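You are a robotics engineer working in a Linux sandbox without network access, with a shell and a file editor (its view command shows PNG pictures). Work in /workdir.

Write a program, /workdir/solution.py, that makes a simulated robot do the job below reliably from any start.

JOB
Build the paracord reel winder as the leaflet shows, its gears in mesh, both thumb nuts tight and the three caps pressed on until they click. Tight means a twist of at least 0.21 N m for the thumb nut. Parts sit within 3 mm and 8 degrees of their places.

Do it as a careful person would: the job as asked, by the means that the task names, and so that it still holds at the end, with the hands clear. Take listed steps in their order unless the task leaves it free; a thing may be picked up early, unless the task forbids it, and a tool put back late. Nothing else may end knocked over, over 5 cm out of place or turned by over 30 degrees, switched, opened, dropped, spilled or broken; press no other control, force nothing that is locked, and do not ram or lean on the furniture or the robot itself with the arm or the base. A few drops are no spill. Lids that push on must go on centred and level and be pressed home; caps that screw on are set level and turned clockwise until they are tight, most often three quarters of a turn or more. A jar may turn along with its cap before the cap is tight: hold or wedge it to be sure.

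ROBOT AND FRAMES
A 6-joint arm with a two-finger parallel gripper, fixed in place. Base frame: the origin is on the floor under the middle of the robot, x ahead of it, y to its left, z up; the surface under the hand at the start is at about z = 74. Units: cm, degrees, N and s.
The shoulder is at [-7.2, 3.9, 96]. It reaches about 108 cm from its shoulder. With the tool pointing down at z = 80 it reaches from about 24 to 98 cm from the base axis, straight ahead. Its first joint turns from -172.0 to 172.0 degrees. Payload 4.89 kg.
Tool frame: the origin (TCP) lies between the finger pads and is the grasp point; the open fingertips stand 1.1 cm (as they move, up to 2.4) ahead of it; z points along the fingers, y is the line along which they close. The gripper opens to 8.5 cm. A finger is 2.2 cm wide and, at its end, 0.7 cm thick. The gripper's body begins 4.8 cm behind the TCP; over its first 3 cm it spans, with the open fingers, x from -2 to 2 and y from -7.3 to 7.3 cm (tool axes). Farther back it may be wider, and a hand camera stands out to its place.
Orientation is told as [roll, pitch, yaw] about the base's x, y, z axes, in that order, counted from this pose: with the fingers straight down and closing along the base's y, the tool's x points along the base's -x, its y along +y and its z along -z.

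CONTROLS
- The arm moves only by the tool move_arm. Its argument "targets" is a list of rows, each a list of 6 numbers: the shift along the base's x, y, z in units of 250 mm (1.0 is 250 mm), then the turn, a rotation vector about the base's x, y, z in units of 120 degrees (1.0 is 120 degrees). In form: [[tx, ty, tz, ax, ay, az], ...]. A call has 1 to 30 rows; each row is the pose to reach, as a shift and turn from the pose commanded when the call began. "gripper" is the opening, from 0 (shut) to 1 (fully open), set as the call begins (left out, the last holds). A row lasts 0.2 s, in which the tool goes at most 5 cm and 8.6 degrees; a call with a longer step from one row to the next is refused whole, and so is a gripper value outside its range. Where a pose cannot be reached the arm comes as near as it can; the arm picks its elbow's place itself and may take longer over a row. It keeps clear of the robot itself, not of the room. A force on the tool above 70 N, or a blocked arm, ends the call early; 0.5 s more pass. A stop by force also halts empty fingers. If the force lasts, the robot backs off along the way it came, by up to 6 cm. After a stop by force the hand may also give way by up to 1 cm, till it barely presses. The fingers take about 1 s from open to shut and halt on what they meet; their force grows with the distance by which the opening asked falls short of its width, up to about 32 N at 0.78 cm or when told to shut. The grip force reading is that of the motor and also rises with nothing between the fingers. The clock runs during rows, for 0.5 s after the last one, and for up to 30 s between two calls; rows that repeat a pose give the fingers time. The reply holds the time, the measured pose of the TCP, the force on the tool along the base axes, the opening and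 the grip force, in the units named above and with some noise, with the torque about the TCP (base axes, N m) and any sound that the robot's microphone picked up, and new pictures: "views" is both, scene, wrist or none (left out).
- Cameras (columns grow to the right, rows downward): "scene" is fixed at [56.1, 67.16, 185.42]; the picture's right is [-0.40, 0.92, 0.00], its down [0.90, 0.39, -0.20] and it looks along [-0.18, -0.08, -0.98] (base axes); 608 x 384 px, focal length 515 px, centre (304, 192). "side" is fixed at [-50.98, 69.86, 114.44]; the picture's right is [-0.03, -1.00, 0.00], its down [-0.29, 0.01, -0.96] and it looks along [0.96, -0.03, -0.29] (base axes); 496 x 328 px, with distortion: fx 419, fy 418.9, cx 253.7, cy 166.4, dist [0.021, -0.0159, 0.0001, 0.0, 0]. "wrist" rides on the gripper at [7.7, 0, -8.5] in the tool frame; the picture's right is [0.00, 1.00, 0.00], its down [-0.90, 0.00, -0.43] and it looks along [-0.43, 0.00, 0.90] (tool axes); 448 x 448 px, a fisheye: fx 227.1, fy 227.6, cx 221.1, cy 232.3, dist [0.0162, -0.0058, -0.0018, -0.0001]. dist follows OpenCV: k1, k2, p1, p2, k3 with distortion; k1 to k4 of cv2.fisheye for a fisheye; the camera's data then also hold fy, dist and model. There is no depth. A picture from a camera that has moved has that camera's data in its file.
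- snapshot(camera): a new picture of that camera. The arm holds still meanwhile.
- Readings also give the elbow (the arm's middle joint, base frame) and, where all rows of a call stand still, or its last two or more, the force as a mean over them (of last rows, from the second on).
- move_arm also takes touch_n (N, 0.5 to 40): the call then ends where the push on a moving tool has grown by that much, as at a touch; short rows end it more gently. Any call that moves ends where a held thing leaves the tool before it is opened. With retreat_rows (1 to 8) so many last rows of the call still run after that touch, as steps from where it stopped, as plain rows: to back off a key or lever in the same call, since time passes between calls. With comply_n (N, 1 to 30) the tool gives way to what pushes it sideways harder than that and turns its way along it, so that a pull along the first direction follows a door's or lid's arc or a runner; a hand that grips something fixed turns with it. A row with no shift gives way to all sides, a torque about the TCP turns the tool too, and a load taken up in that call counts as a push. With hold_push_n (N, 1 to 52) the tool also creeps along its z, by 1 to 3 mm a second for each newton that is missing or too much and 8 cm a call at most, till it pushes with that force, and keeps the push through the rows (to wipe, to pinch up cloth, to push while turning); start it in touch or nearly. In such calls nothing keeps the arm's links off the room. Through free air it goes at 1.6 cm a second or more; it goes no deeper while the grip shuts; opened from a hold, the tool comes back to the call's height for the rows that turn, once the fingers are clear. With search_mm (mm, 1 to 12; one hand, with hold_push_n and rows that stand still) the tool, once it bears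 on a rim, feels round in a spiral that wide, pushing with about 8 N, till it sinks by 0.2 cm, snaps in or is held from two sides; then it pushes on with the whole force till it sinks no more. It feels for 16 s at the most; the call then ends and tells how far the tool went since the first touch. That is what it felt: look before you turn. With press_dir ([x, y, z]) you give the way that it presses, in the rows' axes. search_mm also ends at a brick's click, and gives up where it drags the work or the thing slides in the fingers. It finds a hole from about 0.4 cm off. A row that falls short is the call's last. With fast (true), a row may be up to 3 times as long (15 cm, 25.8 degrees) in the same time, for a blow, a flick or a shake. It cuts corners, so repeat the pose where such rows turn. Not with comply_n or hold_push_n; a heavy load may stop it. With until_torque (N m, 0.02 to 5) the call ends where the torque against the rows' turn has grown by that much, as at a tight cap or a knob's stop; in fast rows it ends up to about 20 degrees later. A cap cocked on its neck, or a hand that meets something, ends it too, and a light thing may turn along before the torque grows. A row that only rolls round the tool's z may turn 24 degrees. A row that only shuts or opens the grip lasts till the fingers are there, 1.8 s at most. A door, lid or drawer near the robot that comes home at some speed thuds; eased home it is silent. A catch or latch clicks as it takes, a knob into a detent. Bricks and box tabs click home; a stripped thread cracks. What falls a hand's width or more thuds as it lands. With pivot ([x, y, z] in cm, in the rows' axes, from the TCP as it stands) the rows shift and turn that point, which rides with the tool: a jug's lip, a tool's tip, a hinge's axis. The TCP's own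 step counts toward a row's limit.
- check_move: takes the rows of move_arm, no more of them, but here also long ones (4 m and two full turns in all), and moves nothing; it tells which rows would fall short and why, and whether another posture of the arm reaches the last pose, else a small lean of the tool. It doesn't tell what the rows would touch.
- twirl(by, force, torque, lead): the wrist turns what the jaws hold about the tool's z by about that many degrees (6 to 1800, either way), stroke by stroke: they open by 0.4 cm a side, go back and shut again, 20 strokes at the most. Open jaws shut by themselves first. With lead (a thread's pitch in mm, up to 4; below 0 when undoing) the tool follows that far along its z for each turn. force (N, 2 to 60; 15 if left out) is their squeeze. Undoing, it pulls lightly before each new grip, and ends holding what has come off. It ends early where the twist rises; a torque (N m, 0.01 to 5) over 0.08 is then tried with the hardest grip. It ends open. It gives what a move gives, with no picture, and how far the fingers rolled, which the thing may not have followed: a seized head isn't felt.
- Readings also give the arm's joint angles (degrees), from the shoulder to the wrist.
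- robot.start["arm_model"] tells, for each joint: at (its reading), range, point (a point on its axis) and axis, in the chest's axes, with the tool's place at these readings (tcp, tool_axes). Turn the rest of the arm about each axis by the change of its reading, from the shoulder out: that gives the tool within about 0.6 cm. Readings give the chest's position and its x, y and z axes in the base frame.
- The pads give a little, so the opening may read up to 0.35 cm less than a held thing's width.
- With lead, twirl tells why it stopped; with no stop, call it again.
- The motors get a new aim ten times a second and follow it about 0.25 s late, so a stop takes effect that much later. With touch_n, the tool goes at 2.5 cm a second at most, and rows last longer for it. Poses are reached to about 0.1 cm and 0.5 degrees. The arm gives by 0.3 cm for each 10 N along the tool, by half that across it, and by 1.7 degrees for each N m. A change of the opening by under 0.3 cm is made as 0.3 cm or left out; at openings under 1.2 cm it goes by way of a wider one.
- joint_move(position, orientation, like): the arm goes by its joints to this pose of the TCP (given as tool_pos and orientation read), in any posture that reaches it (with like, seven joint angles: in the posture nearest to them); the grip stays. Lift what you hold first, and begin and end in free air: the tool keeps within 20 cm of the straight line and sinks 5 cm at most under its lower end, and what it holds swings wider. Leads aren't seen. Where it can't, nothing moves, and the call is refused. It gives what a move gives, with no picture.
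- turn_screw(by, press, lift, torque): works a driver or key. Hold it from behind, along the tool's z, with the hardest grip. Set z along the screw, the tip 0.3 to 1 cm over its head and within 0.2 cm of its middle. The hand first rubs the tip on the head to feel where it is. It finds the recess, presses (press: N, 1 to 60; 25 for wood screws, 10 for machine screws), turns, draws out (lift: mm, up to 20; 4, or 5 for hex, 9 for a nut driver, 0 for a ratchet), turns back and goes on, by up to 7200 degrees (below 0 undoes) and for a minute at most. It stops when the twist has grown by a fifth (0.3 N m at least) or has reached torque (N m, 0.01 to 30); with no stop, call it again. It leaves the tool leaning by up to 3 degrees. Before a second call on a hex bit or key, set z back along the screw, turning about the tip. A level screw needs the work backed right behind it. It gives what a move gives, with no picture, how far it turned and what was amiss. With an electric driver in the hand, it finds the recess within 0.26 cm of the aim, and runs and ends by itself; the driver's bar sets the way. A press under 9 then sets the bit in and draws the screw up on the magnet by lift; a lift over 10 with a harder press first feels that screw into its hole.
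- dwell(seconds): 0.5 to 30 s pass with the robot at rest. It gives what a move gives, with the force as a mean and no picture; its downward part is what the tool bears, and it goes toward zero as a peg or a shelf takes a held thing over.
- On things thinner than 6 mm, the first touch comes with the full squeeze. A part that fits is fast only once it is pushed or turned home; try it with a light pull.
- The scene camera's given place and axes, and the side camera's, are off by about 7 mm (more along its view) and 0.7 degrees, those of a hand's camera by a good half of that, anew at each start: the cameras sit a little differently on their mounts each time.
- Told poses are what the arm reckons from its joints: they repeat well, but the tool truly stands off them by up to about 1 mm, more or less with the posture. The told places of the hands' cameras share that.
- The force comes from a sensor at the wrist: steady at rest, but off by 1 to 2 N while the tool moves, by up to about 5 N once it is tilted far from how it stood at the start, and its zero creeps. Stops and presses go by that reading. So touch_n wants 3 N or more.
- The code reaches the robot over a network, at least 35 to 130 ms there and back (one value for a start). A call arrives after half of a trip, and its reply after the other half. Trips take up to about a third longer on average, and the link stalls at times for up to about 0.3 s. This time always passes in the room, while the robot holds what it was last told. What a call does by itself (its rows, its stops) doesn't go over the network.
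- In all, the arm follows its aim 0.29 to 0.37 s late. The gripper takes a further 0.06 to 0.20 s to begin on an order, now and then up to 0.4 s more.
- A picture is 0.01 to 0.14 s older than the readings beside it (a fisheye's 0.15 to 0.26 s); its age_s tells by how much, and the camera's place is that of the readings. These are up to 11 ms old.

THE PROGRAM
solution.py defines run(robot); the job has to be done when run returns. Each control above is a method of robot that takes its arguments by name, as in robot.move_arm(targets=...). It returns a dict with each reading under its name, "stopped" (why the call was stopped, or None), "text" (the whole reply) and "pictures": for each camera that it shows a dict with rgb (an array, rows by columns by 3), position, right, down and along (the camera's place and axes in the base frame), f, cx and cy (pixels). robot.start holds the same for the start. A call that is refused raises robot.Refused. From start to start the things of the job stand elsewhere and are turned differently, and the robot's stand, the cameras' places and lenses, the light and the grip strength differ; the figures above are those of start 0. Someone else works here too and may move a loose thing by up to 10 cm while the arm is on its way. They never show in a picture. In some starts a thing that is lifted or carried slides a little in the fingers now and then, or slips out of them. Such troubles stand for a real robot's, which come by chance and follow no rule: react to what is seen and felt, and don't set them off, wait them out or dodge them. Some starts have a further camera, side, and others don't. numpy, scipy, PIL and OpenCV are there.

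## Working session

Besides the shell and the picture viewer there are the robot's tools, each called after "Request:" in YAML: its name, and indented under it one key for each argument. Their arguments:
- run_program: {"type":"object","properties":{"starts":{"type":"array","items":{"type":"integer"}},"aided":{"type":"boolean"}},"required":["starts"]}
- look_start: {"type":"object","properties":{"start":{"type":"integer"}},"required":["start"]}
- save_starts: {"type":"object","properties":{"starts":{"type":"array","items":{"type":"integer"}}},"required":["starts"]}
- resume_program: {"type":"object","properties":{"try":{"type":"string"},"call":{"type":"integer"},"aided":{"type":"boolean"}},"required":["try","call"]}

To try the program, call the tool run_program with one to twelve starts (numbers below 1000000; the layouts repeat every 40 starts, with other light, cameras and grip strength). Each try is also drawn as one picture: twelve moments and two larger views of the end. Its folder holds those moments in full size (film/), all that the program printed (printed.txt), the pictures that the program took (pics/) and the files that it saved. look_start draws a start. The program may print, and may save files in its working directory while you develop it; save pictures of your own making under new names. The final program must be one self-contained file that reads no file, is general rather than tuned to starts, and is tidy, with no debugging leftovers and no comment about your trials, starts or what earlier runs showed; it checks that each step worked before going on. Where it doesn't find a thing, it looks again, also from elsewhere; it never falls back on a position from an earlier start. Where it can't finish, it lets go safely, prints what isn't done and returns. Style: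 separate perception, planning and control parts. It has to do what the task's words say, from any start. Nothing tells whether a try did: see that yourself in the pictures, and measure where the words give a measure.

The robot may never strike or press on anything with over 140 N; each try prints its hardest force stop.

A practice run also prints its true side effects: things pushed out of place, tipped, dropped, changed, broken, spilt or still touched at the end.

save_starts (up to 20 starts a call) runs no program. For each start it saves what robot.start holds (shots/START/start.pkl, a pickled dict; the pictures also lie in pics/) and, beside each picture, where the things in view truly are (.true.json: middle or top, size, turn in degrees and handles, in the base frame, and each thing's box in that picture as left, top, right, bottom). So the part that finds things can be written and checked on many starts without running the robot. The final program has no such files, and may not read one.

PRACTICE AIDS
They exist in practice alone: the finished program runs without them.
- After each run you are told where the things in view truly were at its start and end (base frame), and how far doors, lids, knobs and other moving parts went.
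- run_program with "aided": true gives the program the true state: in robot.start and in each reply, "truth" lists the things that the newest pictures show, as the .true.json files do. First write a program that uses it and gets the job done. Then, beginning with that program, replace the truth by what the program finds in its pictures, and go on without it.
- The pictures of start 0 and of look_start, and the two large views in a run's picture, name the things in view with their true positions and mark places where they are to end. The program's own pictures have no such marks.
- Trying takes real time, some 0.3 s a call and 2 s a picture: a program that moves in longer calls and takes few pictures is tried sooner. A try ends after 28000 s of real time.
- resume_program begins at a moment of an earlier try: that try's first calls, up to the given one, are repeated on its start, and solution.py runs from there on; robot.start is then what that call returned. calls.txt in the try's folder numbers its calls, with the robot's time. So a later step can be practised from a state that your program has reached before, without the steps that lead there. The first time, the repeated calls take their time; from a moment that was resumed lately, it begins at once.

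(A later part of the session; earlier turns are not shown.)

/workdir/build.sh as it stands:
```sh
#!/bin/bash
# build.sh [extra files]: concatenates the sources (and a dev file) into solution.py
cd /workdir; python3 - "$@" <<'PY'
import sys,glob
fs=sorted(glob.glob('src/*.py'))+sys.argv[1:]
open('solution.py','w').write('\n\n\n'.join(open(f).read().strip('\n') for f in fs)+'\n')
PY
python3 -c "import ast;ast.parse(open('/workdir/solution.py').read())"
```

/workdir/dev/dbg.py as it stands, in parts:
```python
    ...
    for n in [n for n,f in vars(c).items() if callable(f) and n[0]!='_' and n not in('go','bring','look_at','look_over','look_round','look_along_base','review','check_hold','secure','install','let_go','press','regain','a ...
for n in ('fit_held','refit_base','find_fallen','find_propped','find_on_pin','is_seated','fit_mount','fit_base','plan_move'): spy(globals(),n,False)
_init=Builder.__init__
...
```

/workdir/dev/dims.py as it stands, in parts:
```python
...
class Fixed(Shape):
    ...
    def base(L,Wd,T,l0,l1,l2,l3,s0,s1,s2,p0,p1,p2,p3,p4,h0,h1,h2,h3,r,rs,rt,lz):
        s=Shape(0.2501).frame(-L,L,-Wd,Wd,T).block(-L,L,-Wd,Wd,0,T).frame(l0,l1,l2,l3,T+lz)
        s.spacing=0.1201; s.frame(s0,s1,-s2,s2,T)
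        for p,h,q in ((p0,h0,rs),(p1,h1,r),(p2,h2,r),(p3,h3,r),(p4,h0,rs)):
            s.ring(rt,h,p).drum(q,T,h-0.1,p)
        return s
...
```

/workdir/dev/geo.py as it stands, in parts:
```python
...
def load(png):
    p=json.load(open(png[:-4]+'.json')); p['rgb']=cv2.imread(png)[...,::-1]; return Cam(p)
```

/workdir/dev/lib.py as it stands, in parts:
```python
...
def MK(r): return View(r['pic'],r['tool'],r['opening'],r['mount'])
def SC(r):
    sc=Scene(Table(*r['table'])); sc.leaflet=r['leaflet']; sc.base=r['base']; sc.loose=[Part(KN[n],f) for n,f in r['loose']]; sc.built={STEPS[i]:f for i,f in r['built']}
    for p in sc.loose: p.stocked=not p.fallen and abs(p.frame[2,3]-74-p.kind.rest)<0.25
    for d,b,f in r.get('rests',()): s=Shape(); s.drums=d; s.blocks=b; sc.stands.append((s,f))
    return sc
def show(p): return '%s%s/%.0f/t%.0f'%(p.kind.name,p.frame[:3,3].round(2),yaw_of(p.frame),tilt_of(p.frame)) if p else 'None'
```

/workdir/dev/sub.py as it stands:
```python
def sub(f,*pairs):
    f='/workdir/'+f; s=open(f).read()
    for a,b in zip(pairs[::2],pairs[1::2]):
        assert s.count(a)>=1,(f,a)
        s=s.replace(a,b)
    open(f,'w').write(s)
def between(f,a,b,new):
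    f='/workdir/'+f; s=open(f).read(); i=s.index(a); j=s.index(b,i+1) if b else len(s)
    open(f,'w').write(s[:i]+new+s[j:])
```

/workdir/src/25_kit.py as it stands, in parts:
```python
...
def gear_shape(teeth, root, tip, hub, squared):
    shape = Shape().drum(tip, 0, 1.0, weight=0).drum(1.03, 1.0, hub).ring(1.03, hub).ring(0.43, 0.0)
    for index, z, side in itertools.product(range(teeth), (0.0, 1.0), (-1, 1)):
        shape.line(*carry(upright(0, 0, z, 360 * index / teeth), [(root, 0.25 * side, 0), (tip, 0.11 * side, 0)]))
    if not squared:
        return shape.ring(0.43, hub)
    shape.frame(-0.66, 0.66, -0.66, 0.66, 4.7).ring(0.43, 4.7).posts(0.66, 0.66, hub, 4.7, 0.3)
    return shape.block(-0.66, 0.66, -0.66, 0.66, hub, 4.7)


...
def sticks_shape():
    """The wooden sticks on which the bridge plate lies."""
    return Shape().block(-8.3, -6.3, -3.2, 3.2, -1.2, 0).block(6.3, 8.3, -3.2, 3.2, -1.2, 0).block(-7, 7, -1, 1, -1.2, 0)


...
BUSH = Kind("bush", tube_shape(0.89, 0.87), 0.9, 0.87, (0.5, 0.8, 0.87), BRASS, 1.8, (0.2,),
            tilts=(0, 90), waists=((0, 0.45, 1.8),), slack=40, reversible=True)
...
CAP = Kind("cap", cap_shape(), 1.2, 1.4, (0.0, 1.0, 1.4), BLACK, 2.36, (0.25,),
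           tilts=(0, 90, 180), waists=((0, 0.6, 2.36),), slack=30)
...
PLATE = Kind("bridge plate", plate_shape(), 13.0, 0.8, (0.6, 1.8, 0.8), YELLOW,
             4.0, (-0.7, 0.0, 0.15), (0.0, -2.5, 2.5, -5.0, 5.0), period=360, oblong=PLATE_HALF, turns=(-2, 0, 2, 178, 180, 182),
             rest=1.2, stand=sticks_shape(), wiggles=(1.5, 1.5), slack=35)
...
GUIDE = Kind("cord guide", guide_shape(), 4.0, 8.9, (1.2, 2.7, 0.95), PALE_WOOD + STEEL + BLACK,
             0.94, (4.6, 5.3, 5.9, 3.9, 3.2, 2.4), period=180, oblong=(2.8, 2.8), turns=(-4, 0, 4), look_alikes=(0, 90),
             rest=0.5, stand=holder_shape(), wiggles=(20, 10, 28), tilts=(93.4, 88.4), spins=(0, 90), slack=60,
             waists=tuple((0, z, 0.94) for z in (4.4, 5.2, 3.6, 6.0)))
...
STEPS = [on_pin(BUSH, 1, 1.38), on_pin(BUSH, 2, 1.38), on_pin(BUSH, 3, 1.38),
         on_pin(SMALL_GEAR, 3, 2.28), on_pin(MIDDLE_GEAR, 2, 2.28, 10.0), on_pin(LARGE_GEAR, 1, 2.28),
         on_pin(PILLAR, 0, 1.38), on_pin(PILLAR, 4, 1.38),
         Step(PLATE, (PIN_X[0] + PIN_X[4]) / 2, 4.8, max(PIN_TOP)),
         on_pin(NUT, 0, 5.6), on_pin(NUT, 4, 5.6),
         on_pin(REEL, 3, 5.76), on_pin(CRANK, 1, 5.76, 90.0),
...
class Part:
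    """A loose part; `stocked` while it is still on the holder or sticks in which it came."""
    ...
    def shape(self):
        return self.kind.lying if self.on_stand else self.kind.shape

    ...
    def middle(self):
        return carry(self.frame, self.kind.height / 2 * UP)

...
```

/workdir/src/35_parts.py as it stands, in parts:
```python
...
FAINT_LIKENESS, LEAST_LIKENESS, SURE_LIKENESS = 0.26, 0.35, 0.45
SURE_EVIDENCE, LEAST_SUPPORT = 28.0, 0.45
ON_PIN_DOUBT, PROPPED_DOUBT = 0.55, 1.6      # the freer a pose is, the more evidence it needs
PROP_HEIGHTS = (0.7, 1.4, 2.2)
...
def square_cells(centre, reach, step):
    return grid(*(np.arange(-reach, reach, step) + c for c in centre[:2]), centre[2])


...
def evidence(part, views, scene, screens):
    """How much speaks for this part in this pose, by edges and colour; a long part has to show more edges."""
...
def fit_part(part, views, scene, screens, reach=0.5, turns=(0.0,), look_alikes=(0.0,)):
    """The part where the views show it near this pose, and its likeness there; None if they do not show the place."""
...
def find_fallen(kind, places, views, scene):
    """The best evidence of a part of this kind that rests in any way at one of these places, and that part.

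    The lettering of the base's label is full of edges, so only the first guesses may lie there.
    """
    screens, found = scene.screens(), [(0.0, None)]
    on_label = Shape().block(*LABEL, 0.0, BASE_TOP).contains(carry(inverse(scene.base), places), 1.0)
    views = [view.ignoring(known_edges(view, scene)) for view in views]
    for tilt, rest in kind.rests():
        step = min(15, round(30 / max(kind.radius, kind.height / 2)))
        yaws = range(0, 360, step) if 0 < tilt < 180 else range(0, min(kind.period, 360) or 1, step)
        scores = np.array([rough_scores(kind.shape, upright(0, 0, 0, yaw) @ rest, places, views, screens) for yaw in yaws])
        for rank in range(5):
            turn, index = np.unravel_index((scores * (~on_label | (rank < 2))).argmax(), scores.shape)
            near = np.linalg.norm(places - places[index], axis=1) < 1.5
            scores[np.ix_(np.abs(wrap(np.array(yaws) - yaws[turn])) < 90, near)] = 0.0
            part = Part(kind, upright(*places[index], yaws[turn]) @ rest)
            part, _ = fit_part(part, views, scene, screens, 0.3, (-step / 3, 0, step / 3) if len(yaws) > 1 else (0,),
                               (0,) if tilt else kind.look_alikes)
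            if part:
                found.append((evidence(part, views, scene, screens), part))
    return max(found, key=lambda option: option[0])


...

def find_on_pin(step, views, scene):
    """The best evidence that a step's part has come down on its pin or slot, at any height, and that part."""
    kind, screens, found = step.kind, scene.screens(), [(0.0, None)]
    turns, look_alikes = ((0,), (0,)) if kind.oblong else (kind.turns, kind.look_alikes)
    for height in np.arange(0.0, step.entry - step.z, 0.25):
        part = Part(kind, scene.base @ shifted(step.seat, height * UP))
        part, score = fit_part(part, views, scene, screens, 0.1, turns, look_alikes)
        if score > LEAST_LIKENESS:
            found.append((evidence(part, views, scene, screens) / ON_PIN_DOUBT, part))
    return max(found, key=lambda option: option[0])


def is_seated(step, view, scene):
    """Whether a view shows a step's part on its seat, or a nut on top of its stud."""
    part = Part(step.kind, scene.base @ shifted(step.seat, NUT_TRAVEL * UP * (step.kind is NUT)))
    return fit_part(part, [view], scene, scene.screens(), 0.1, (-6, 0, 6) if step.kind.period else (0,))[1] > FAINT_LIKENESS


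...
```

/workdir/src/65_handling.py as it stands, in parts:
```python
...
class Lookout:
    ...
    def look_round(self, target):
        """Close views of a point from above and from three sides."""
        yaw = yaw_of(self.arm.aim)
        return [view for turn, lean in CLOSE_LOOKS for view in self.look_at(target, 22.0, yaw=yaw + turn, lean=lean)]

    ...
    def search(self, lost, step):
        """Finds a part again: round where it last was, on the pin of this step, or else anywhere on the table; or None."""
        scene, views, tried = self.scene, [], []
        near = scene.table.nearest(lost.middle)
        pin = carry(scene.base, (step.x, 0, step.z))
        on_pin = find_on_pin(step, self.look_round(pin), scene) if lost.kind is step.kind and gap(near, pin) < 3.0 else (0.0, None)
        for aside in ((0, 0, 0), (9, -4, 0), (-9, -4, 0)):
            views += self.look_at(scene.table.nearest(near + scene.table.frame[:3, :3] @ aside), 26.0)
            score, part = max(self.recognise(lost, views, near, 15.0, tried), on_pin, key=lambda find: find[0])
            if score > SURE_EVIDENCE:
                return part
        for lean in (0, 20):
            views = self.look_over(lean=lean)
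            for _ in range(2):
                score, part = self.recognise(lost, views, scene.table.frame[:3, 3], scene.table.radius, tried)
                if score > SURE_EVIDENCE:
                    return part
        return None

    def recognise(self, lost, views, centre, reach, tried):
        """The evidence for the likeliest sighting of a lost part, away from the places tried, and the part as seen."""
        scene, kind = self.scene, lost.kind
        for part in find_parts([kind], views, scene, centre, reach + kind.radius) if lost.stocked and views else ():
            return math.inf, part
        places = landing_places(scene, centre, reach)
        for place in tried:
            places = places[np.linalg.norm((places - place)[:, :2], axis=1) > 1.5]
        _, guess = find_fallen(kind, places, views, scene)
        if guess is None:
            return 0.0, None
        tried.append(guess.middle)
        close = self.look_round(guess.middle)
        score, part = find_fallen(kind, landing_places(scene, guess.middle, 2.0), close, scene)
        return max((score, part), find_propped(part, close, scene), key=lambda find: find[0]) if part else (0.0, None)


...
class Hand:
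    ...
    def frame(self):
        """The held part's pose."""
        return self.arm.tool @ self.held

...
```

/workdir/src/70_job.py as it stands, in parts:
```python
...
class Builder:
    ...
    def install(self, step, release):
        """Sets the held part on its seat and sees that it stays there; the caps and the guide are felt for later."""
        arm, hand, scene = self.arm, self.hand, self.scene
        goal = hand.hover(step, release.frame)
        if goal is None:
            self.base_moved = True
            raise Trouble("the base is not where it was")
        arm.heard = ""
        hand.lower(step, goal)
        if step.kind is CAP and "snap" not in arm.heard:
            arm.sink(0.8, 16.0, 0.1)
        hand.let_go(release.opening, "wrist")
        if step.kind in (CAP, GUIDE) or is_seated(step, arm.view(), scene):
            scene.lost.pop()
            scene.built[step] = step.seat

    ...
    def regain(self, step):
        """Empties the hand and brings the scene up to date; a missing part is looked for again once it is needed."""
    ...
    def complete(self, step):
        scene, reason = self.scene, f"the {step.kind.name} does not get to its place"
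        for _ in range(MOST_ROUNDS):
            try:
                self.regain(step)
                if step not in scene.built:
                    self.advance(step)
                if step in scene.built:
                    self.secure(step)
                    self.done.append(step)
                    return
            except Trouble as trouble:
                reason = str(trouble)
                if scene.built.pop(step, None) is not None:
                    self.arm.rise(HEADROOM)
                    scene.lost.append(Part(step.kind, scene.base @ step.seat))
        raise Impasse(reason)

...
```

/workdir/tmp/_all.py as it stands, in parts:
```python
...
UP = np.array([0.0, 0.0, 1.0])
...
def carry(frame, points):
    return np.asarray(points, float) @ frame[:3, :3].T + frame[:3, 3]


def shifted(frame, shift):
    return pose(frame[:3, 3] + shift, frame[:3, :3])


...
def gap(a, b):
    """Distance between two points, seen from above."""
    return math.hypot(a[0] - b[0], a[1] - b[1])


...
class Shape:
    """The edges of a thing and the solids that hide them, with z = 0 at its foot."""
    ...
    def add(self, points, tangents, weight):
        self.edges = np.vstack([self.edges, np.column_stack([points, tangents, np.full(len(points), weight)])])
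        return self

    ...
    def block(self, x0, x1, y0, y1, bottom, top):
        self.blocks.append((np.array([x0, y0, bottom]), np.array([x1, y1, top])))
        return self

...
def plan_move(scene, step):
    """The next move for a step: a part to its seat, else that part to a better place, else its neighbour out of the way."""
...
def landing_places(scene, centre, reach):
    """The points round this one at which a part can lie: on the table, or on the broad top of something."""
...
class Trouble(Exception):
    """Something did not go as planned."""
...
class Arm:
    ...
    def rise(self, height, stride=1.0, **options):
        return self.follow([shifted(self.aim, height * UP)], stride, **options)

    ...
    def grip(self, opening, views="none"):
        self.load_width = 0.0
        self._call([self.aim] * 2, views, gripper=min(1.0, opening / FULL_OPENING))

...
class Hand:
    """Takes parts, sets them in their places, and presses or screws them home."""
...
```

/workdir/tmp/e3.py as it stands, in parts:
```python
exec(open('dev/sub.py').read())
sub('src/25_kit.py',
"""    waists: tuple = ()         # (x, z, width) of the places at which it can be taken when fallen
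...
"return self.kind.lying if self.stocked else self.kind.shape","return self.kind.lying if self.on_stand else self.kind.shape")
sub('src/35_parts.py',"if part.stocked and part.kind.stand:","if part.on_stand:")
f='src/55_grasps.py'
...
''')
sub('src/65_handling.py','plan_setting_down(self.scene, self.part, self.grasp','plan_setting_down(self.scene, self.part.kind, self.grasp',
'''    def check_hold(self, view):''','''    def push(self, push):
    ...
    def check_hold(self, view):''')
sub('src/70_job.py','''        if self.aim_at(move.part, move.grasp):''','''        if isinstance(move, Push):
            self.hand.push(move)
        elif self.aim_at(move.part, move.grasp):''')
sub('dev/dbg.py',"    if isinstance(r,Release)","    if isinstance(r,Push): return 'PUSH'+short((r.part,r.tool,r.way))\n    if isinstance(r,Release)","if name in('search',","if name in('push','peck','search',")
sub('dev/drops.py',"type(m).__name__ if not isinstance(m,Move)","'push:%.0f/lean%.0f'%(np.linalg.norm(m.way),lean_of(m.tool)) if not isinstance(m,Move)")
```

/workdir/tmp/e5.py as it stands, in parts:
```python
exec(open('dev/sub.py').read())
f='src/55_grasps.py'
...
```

```bash
cd /workdir && python3 - <<'EOF'
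exec(open('dev/sub.py').read())
sub('src/25_kit.py',
'''    return Shape().block(-8.3, -6.3, -3.2, 3.2, -1.2, 0).block(6.3, 8.3, -3.2, 3.2, -1.2, 0).block(-7, 7, -1, 1, -1.2, 0)
''','''    shape = Shape()
    for x0, x1, y, top in ((-9.1, -7.9, 3.0, 0.0), (7.9, 9.1, 3.0, 0.0), (-7.9, 7.9, 0.75, -0.7)):
        shape.frame(x0, x1, -y, y, top, 0.3).block(x0, x1, -y, y, -1.2, top)
    return shape
''')
between('src/35_parts.py','def find_on_pin','def is_seated','''def find_threaded(kind, seat, travel, views, scene):
    """The best evidence that a part has come down on a pin or into a slot, up to `travel` over this seat, and that part."""
    screens, found = scene.screens(), [(0.0, None)]
    turns, look_alikes = ((0,), (0,)) if kind.oblong else (kind.turns, kind.look_alikes)
    for height in np.arange(0.0, travel, 0.25):
        part, score = fit_part(Part(kind, shifted(seat, height * UP)), views, scene, screens, 0.1, turns, look_alikes)
        if score > LEAST_LIKENESS and gap(part.position, seat[:3, 3]) < 0.22:
            found.append((evidence(part, views, scene, screens) / THREADED_DOUBT, part))
    return max(found, key=lambda option: option[0])


''')
sub('src/35_parts.py','ON_PIN_DOUBT, PROPPED_DOUBT = 0.55, 1.6      #','THREADED_DOUBT, PROPPED_DOUBT = 0.55, 1.6    #')
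sub('src/65_handling.py',
'''        pin = carry(scene.base, (step.x, 0, step.z))
        on_pin = find_on_pin(step, self.look_round(pin), scene) if lost.kind is step.kind and gap(near, pin) < 3.0 else (0.0, None)
''','''        seats = [(frame, 0.1) for shape, frame in scene.stands if shape is lost.kind.stand]
        seats += [(scene.base @ step.seat, step.entry - step.z)] if lost.kind is step.kind else []
        threaded = [find_threaded(lost.kind, seat, travel, self.look_round(seat[:3, 3]), scene)
                    for seat, travel in seats if gap(near, seat[:3, 3]) < 3.0]
''','''            score, part = max(self.recognise(lost, views, near, 15.0, tried), on_pin, key=lambda find: find[0])
''','''            score, part = max([self.recognise(lost, views, near, 15.0, tried), *threaded], key=lambda find: find[0])
''','round where it last was, on the pin of this step, or else anywhere on the table; or None.',
'round where it last was, on its stand or this step\'s pin, or else anywhere on the table; or None.',
'''        score, part = find_fallen(kind, landing_places(scene, guess.middle, 2.0), close, scene)
''','''        floor = square_cells((*guess.middle[:2], scene.table.z), 2.0, 0.3).reshape(-1, 3)
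        tops = landing_places(scene, guess.middle, 2.0)
        score, part = max((find_fallen(kind, places, close, scene) for places in (floor, tops[tops[:, 2] > scene.table.z + 0.1])),
                          key=lambda find: find[0])
''')
sub('src/65_handling.py','seat, travel, self.look_round','seat, height, self.look_round','for seat, travel in seats','for seat, height in seats')
sub('src/35_parts.py','''    screens, found = scene.screens(), [(0.0, None)]
    on_label =''','''    screens, found = scene.screens(), [(0.0, None)]
    if not len(places):
        return found[0]
    on_label =''')
sub('src/70_job.py','''        arm.heard = ""
        hand.lower''','''        hand.lower''','''            try:
                self.regain(step)
''','''            try:
                self.arm.heard = ""
                self.regain(step)
''')
sub('dev/dbg.py',"'find_on_pin'","'find_threaded'")
EOF
grep -n "find_on_pin\|ON_PIN" src/*.py; cat > tmp/q5.py <<'EOF'
exec(open('dev/lib.py').read())
rs=pickle.load(open('tmp/q2.pkl','rb')); sc=SC(rs[-1]); sc.stands=[(PLATE.stand,sc.stands[0][1])]; W=[MK(r) for r in rs]
g=np.array([55.79,50.12,76.])
floor=square_cells((*g[:2],sc.table.z),2.0,0.3).reshape(-1,3); tops=landing_places(sc,g,2.0)
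for pl in (floor,tops[tops[:,2]>sc.table.z+0.1]): s,p=find_fallen(CAP,pl,W,sc); print(len(pl),'%.0f'%s,show(p))
s,p=find_fallen(CAP,floor,W,sc); sc.loose=[p]; m=plan_move(sc,STEPS[13]); print(type(m).__name__, getattr(m,'on_top',''))
for run,step,old,rs in pickle.load(open('tmp/q1.pkl','rb')):
    st=STEPS[step]
    if st.kind not in(CAP,GUIDE,BUSH): continue
    sc=SC(rs[-1]); print(run,st.kind.name,old,'%.0f'%find_threaded(st.kind,sc.base@st.seat,st.entry-st.z,[MK(r) for r in rs],sc)[0],end=' | ')
EOF
OMP_NUM_THREADS=1 python3 tmp/q5.py
```

```text
196 57 cap[55.7  49.68 75.46]/0/t180
11 6 cap[55.27 50.07 75.74]/-67/t90
Move 
033_start1 cord guide 36.67 64 | 033_start59 cap 146.07 146 | 034_start91 bush 38.21 38 | 034_start96 bush 53.01 53 | 042_start129 cap 54.71 0 | 042_start129 cap 55.68 0 | 042_start131 cap 159.08 159 | 042_start131 cap 109.89 110 | 042_start3 cap 176.21 176 | 042_start3 cord guide 86.6 87 | 
```

```bash
cd /workdir; grep "complete (crank" runs/040_start124/log.txt | cut -c1-90; N=$(grep "complete (crank" runs/040_start124/log.txt | grep -o '#[0-9]*' | tr -d '#'); python3 dev/mkresume.py 040_start124 $N 13; cat >> tmp/resume.py <<'EOF'
_done=set(); _take=Hand.take; _lower=Hand.lower
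def _drop(h):
    h.arm.grip(h.arm.load_width+1.0); EVENTS.append('X'); raise Trouble('drop')
def take(s,part,grasp):
    _take(s,part,grasp)
    if part.kind is GUIDE and 'g' not in _done: _done.add('g'); s.arm.rise(-1.3); _drop(s)
def lower(s,step,goal):
    if step.kind is CAP and step not in _done and step is not STEPS[13]: _done.add(step); s.arm.rise(-1.2); _drop(s)
    _lower(s,step,goal)
Hand.take=take; Hand.lower=lower
EOF
./build.sh dev/dbg.py tmp/resume.py; echo $N
```

```text
   complete (crank@-7.4) -> None t865 #342 F-0.8 w4.03  
344 aim_at ['cord guide', 'cap', 'cap', 'cap'] 13
342
```

Request:
resume_program:
  try: "040_start124"
  call: 342

```text
start 124: the program ran to its end; ended at 1342 s after 156 calls; force stops 0; side effects: none; picture: runs/043_start124/film.png
truly, at the start (base frame, cm): winder base middle [39.8, 64.1, 79.4], turned -41.0 degrees; shaft bush middle [10.1, 63.7, 74.4], turned 5.0 degrees; large gear middle [15.1, 80.4, 76.3], turned 41.0 degrees; shaft bush middle [14.6, 67.2, 74.4], turned -128.0 degrees; middle gear middle [4.3, 75.7, 75.2], turned -174.0 degrees; shaft bush middle [-6.4, 79.8, 74.4], turned -124.0 degrees; small gear middle [23.8, 87.5, 76.3], turned 95.0 degrees; pillar middle [28.2, 62.9, 75.7], turned -101.0 degrees; pillar middle [20.0, 71.7, 75.7], turned -147.0 degrees; bridge plate middle [26.6, 52.9, 75.6], turned -38.0 degrees; crank middle [45.9, 34.9, 76.0], turned -51.0 degrees; winder reel middle [53.7, 42.6, 76.0], turned 63.0 degrees; cord guide middle [58.4, 50.4, 78.9], turned -36.0 degrees; shaft cap middle [53.0, 30.5, 74.7], turned 146.0 degrees; shaft cap middle [68.8, 40.6, 74.7], turned 71.0 degrees; shaft cap middle [42.0, 31.0, 74.7], turned 162.0 degrees
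truly, at the end (base frame, cm): winder base middle [39.8, 64.0, 79.4], turned -41.0 degrees; shaft bush middle [38.6, 65.1, 75.8], turned 4.0 degrees; large gear middle [34.2, 68.8, 78.6], turned 50.0 degrees; shaft bush middle [42.1, 62.1, 75.8], turned -119.0 degrees; middle gear middle [38.7, 65.1, 77.5], turned -171.0 degrees; shaft bush middle [34.3, 68.9, 75.8], turned -124.0 degrees; small gear middle [42.0, 62.1, 78.6], turned 137.0 degrees; pillar middle [30.0, 72.5, 77.1], turned -102.0 degrees; pillar middle [46.9, 57.9, 77.1], turned -148.0 degrees; bridge plate middle [38.5, 65.2, 79.2], turned -41.0 degrees; crank middle [33.2, 67.5, 81.8], turned 50.0 degrees; winder reel middle [42.0, 62.1, 81.8], turned 49.0 degrees; cord guide middle [50.0, 55.2, 78.8], turned -47.0 degrees; shaft cap middle [38.6, 65.1, 80.9], turned 155.0 degrees; shaft cap middle [42.1, 62.1, 84.7], turned 83.0 degrees; shaft cap middle [34.2, 68.9, 82.1], turned 161.0 degrees
grip 27.4 done 17 sim 1342 real 318 calls 156 X; cap0; X; cap0; press_cap; X; cord0; cord0
```

```bash
cd /workdir && awk '/complete \(cap@-7/{f=1} f' runs/043_start124/log.txt | grep -v "find_fallen\|find_propped\|recognise\|fit_held\|refit" | cut -c1-175
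```

```text
   complete (cap@-7.4) -> None t901 #14 F-0.1 w3.34  (30s)
   plan_move  -> (cap[52.95 30.46 74.05]/0.0,G[c1.3 lean-10 yaw140 o4.4],R[c2.7 [38.57 65.12 80.06]/-1.1],True)  
   aim_at  -> True t909 #16 F0.0 w4.37  
   take  -> None t917 #20 F-0.6 w2.36  foot[ 31.89 -16.66   1.98] 
   hover  -> [38.6  65.13 80.06]/-1.2 t925 #22 F0.0 w2.36  foot[-1.56  0.02  8.37] 
   heard snap #25
   get_free  -> None t933 #27 F0.0 w3.38  
   find_threaded  -> (139.17,cap[38.58 65.12 80.31]/-41.2)  
   search (cap[38.62 65.1  81.33]/-1.0,cap@-1.6) -> cap[38.58 65.12 80.31]/-41.2 t986 #47 F0.0 w8.50  (39s)
   complete (cap@-1.6) -> None t986 #47 F0.0 w8.50  (60s)
   plan_move  -> (cap[68.72 40.54 74.05]/0.0,G[c3.5 lean-20 yaw140 o4.4],R[c0.0 [42.04 62.13 84.06]/8.8],True)  
   aim_at  -> True t1009 #50 F0.0 w4.41  
   take  -> None t1017 #54 F-0.4 w2.39  foot[37.22  1.3   1.97] 
   hover  -> [41.99 62.15 84.06]/9.0 t1024 #56 F0.0 w2.39  foot[ 2.97  0.02 12.38] 
   get_free  -> None t1032 #61 F0.0 w3.38  
   find_threaded  -> (193.49,cap[42.03 62.07 84.06]/-41.0)  
   search (cap[42.02 62.16 85.27]/9.2,cap@3.0) -> cap[42.03 62.07 84.06]/-41.0 t1085 #81 F0.0 w8.50  (32s)
   heard snap #84
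   sink (3.26,32.00,0.15) -> False t1105 #84 F31.2 w0.00 S 
   touch  -> -0.07 t1105 #84 F31.2 w0.00 S 
   press_cap  -> None t1106 #85 F-0.4 w0.00  
   complete (cap@3.0) -> None t1106 #85 F-0.4 w0.00  (62s)
   plan_move  -> (cord guide[58.37 50.34 74.5 ]/-36.2,G[c0.8 lean0 yaw44 o2.9],R[c0.7 [49.89 55.29 74.47]/-41.0],True)  
   aim_at  -> True t1112 #87 F0.0 w3.00  
   take  -> None t1120 #91 F-0.6 w0.95  foot[23.02  1.98  2.45] 
   get_free  -> None t1130 #98 F-0.3 w1.86  
   find_threaded  -> (67.36,cord guide[58.34 50.42 74.5 ]/-43.5)  
   search (cord guide[58.44 50.5  75.42]/-36.4,cord guide@13.4) -> cord guide[58.34 50.42 74.5 ]/-43.5 t1187 #117 F0.0 w8.50  (57s)
   plan_move  -> (cord guide[58.34 50.42 74.5 ]/-43.5,G[c0.8 lean0 yaw56 o2.9],R[c0.7 [49.89 55.29 74.47]/-41.0],True)  
   aim_at  -> False t1216 #119 F0.0 w2.93  
   find_threaded  -> (56.46,cord guide[58.36 50.39 74.5 ]/-40.4)  
   search (cord guide[58.34 50.42 74.5 ]/-43.5,cord guide@13.4) -> cord guide[58.36 50.39 74.5 ]/-40.4 t1275 #138 F0.0 w8.50  (59s)
   plan_move  -> (cord guide[58.36 50.39 74.5 ]/-40.4,G[c0.8 lean0 yaw40 o2.9],R[c0.7 [49.89 55.29 74.47]/-41.0],True)  
   aim_at  -> True t1306 #140 F0.0 w2.89  
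   take  -> None t1314 #144 F-1.2 w0.99  foot[22.97  1.75  2.45] 
   hover  -> [49.98 55.26 74.47]/-41.0 t1319 #146 F0.0 w0.99  foot[13.4  -0.    2.87] 
   sink (1.36,5.00,0.08) -> True t1326 #148 F1.7 w0.99  foot[13.39 -0.    0.35] 
   lower  -> None t1326 #148 F1.7 w0.99  foot[13.39 -0.    0.35] 
   sink (2.54,8.00,0.15) -> False t1336 #153 F0.9 w0.00 S 
   touch  -> -0.08 t1336 #153 F0.9 w0.00 S 
   seat_guide  -> None t1338 #154 F-0.4 w0.00  
   complete (cord guide@13.4) -> None t1338 #154 F-0.4 w0.00  (164s)
   withdraw  -> None t1342 #156 F0.0 w8.50  
```

```bash
cd /workdir && python3 - <<'EOF'
exec(open('dev/sub.py').read())
sub('src/70_job.py','''                self.arm.heard = ""
                self.regain(step)
''','''                self.regain(step)
                self.arm.heard = ""
''')
EOF
./build.sh dev/dbg.py tmp/resume.py
```

```text
(no output)
```

Request:
resume_program:
  try: "040_start124"
  call: 342

```text
start 124: the program ran to its end; ended at 2148 s after 416 calls; force stops 0; side effects: none; picture: runs/044_start124/film.png
truly, at the start (base frame, cm): winder base middle [39.8, 64.1, 79.4], turned -41.0 degrees; shaft bush middle [10.1, 63.7, 74.4], turned 5.0 degrees; large gear middle [15.1, 80.4, 76.3], turned 41.0 degrees; shaft bush middle [14.6, 67.2, 74.4], turned -128.0 degrees; middle gear middle [4.3, 75.7, 75.2], turned -174.0 degrees; shaft bush middle [-6.4, 79.8, 74.4], turned -124.0 degrees; small gear middle [23.8, 87.5, 76.3], turned 95.0 degrees; pillar middle [28.2, 62.9, 75.7], turned -101.0 degrees; pillar middle [20.0, 71.7, 75.7], turned -147.0 degrees; bridge plate middle [26.6, 52.9, 75.6], turned -38.0 degrees; crank middle [45.9, 34.9, 76.0], turned -51.0 degrees; winder reel middle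 [53.7, 42.6, 76.0], turned 63.0 degrees; cord guide middle [58.4, 50.4, 78.9], turned -36.0 degrees; shaft cap middle [53.0, 30.5, 74.7], turned 146.0 degrees; shaft cap middle [68.8, 40.6, 74.7], turned 71.0 degrees; shaft cap middle [42.0, 31.0, 74.7], turned 162.0 degrees
truly, at the end (base frame, cm): winder base middle [39.8, 64.0, 79.4], turned -41.0 degrees; large gear middle [34.2, 68.8, 78.6], turned 50.0 degrees; middle gear middle [38.7, 65.1, 77.5], turned -171.0 degrees; small gear middle [42.0, 62.1, 78.6], turned 137.0 degrees; pillar middle [30.0, 72.5, 77.1], turned -102.0 degrees; bridge plate middle [38.5, 65.2, 79.2], turned -41.0 degrees; crank middle [33.2, 67.5, 81.8], turned 50.0 degrees; winder reel middle [42.0, 62.1, 81.8], turned 49.0 degrees; cord guide middle [58.4, 50.4, 78.9], turned -36.0 degrees; shaft cap middle [38.6, 65.1, 80.9], turned 152.0 degrees; shaft cap middle [68.8, 40.6, 74.7], turned 71.0 degrees; shaft cap middle [34.2, 68.9, 82.1], turned 161.0 degrees; thumb nut middle [30.0, 72.5, 80.3], turned -176.0 degrees; thumb nut middle [47.0, 57.9, 80.3], turned -17.0 degrees; plate rest middle [26.6, 52.9, 74.6], turned -38.0 degrees; winder leaflet middle [53.7, 76.5, 87.3], turned -44.0 degrees
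Stopped because there is no room to press. Not fitted: cap, cap, cord guide.
grip 27.9 done 14 sim 2148 real 729 calls 416 ss#47; cap0; there is no room to press#67; cap0; there is no room to press#87; cap0; there is no room to press#108; cap0; there is no room to press#128; cap0; there is no room to press#148; cap0; there is no room to press#169; cap0; there is no room to press#189; cap0; there is no room to press#209; cap0; there is no room to press#230; cap0; there is no room to press#250; cap0; there is no room to press#270; cap0; there is no room to press#291; cap0; there is no room to press#311; cap0; there is no room to press#331; cap0; there is no room to press#352; cap0; there is no room to press#372; cap0; there is no room to press#392; cap0; there is no room to press#413; there is no room to press#414
```

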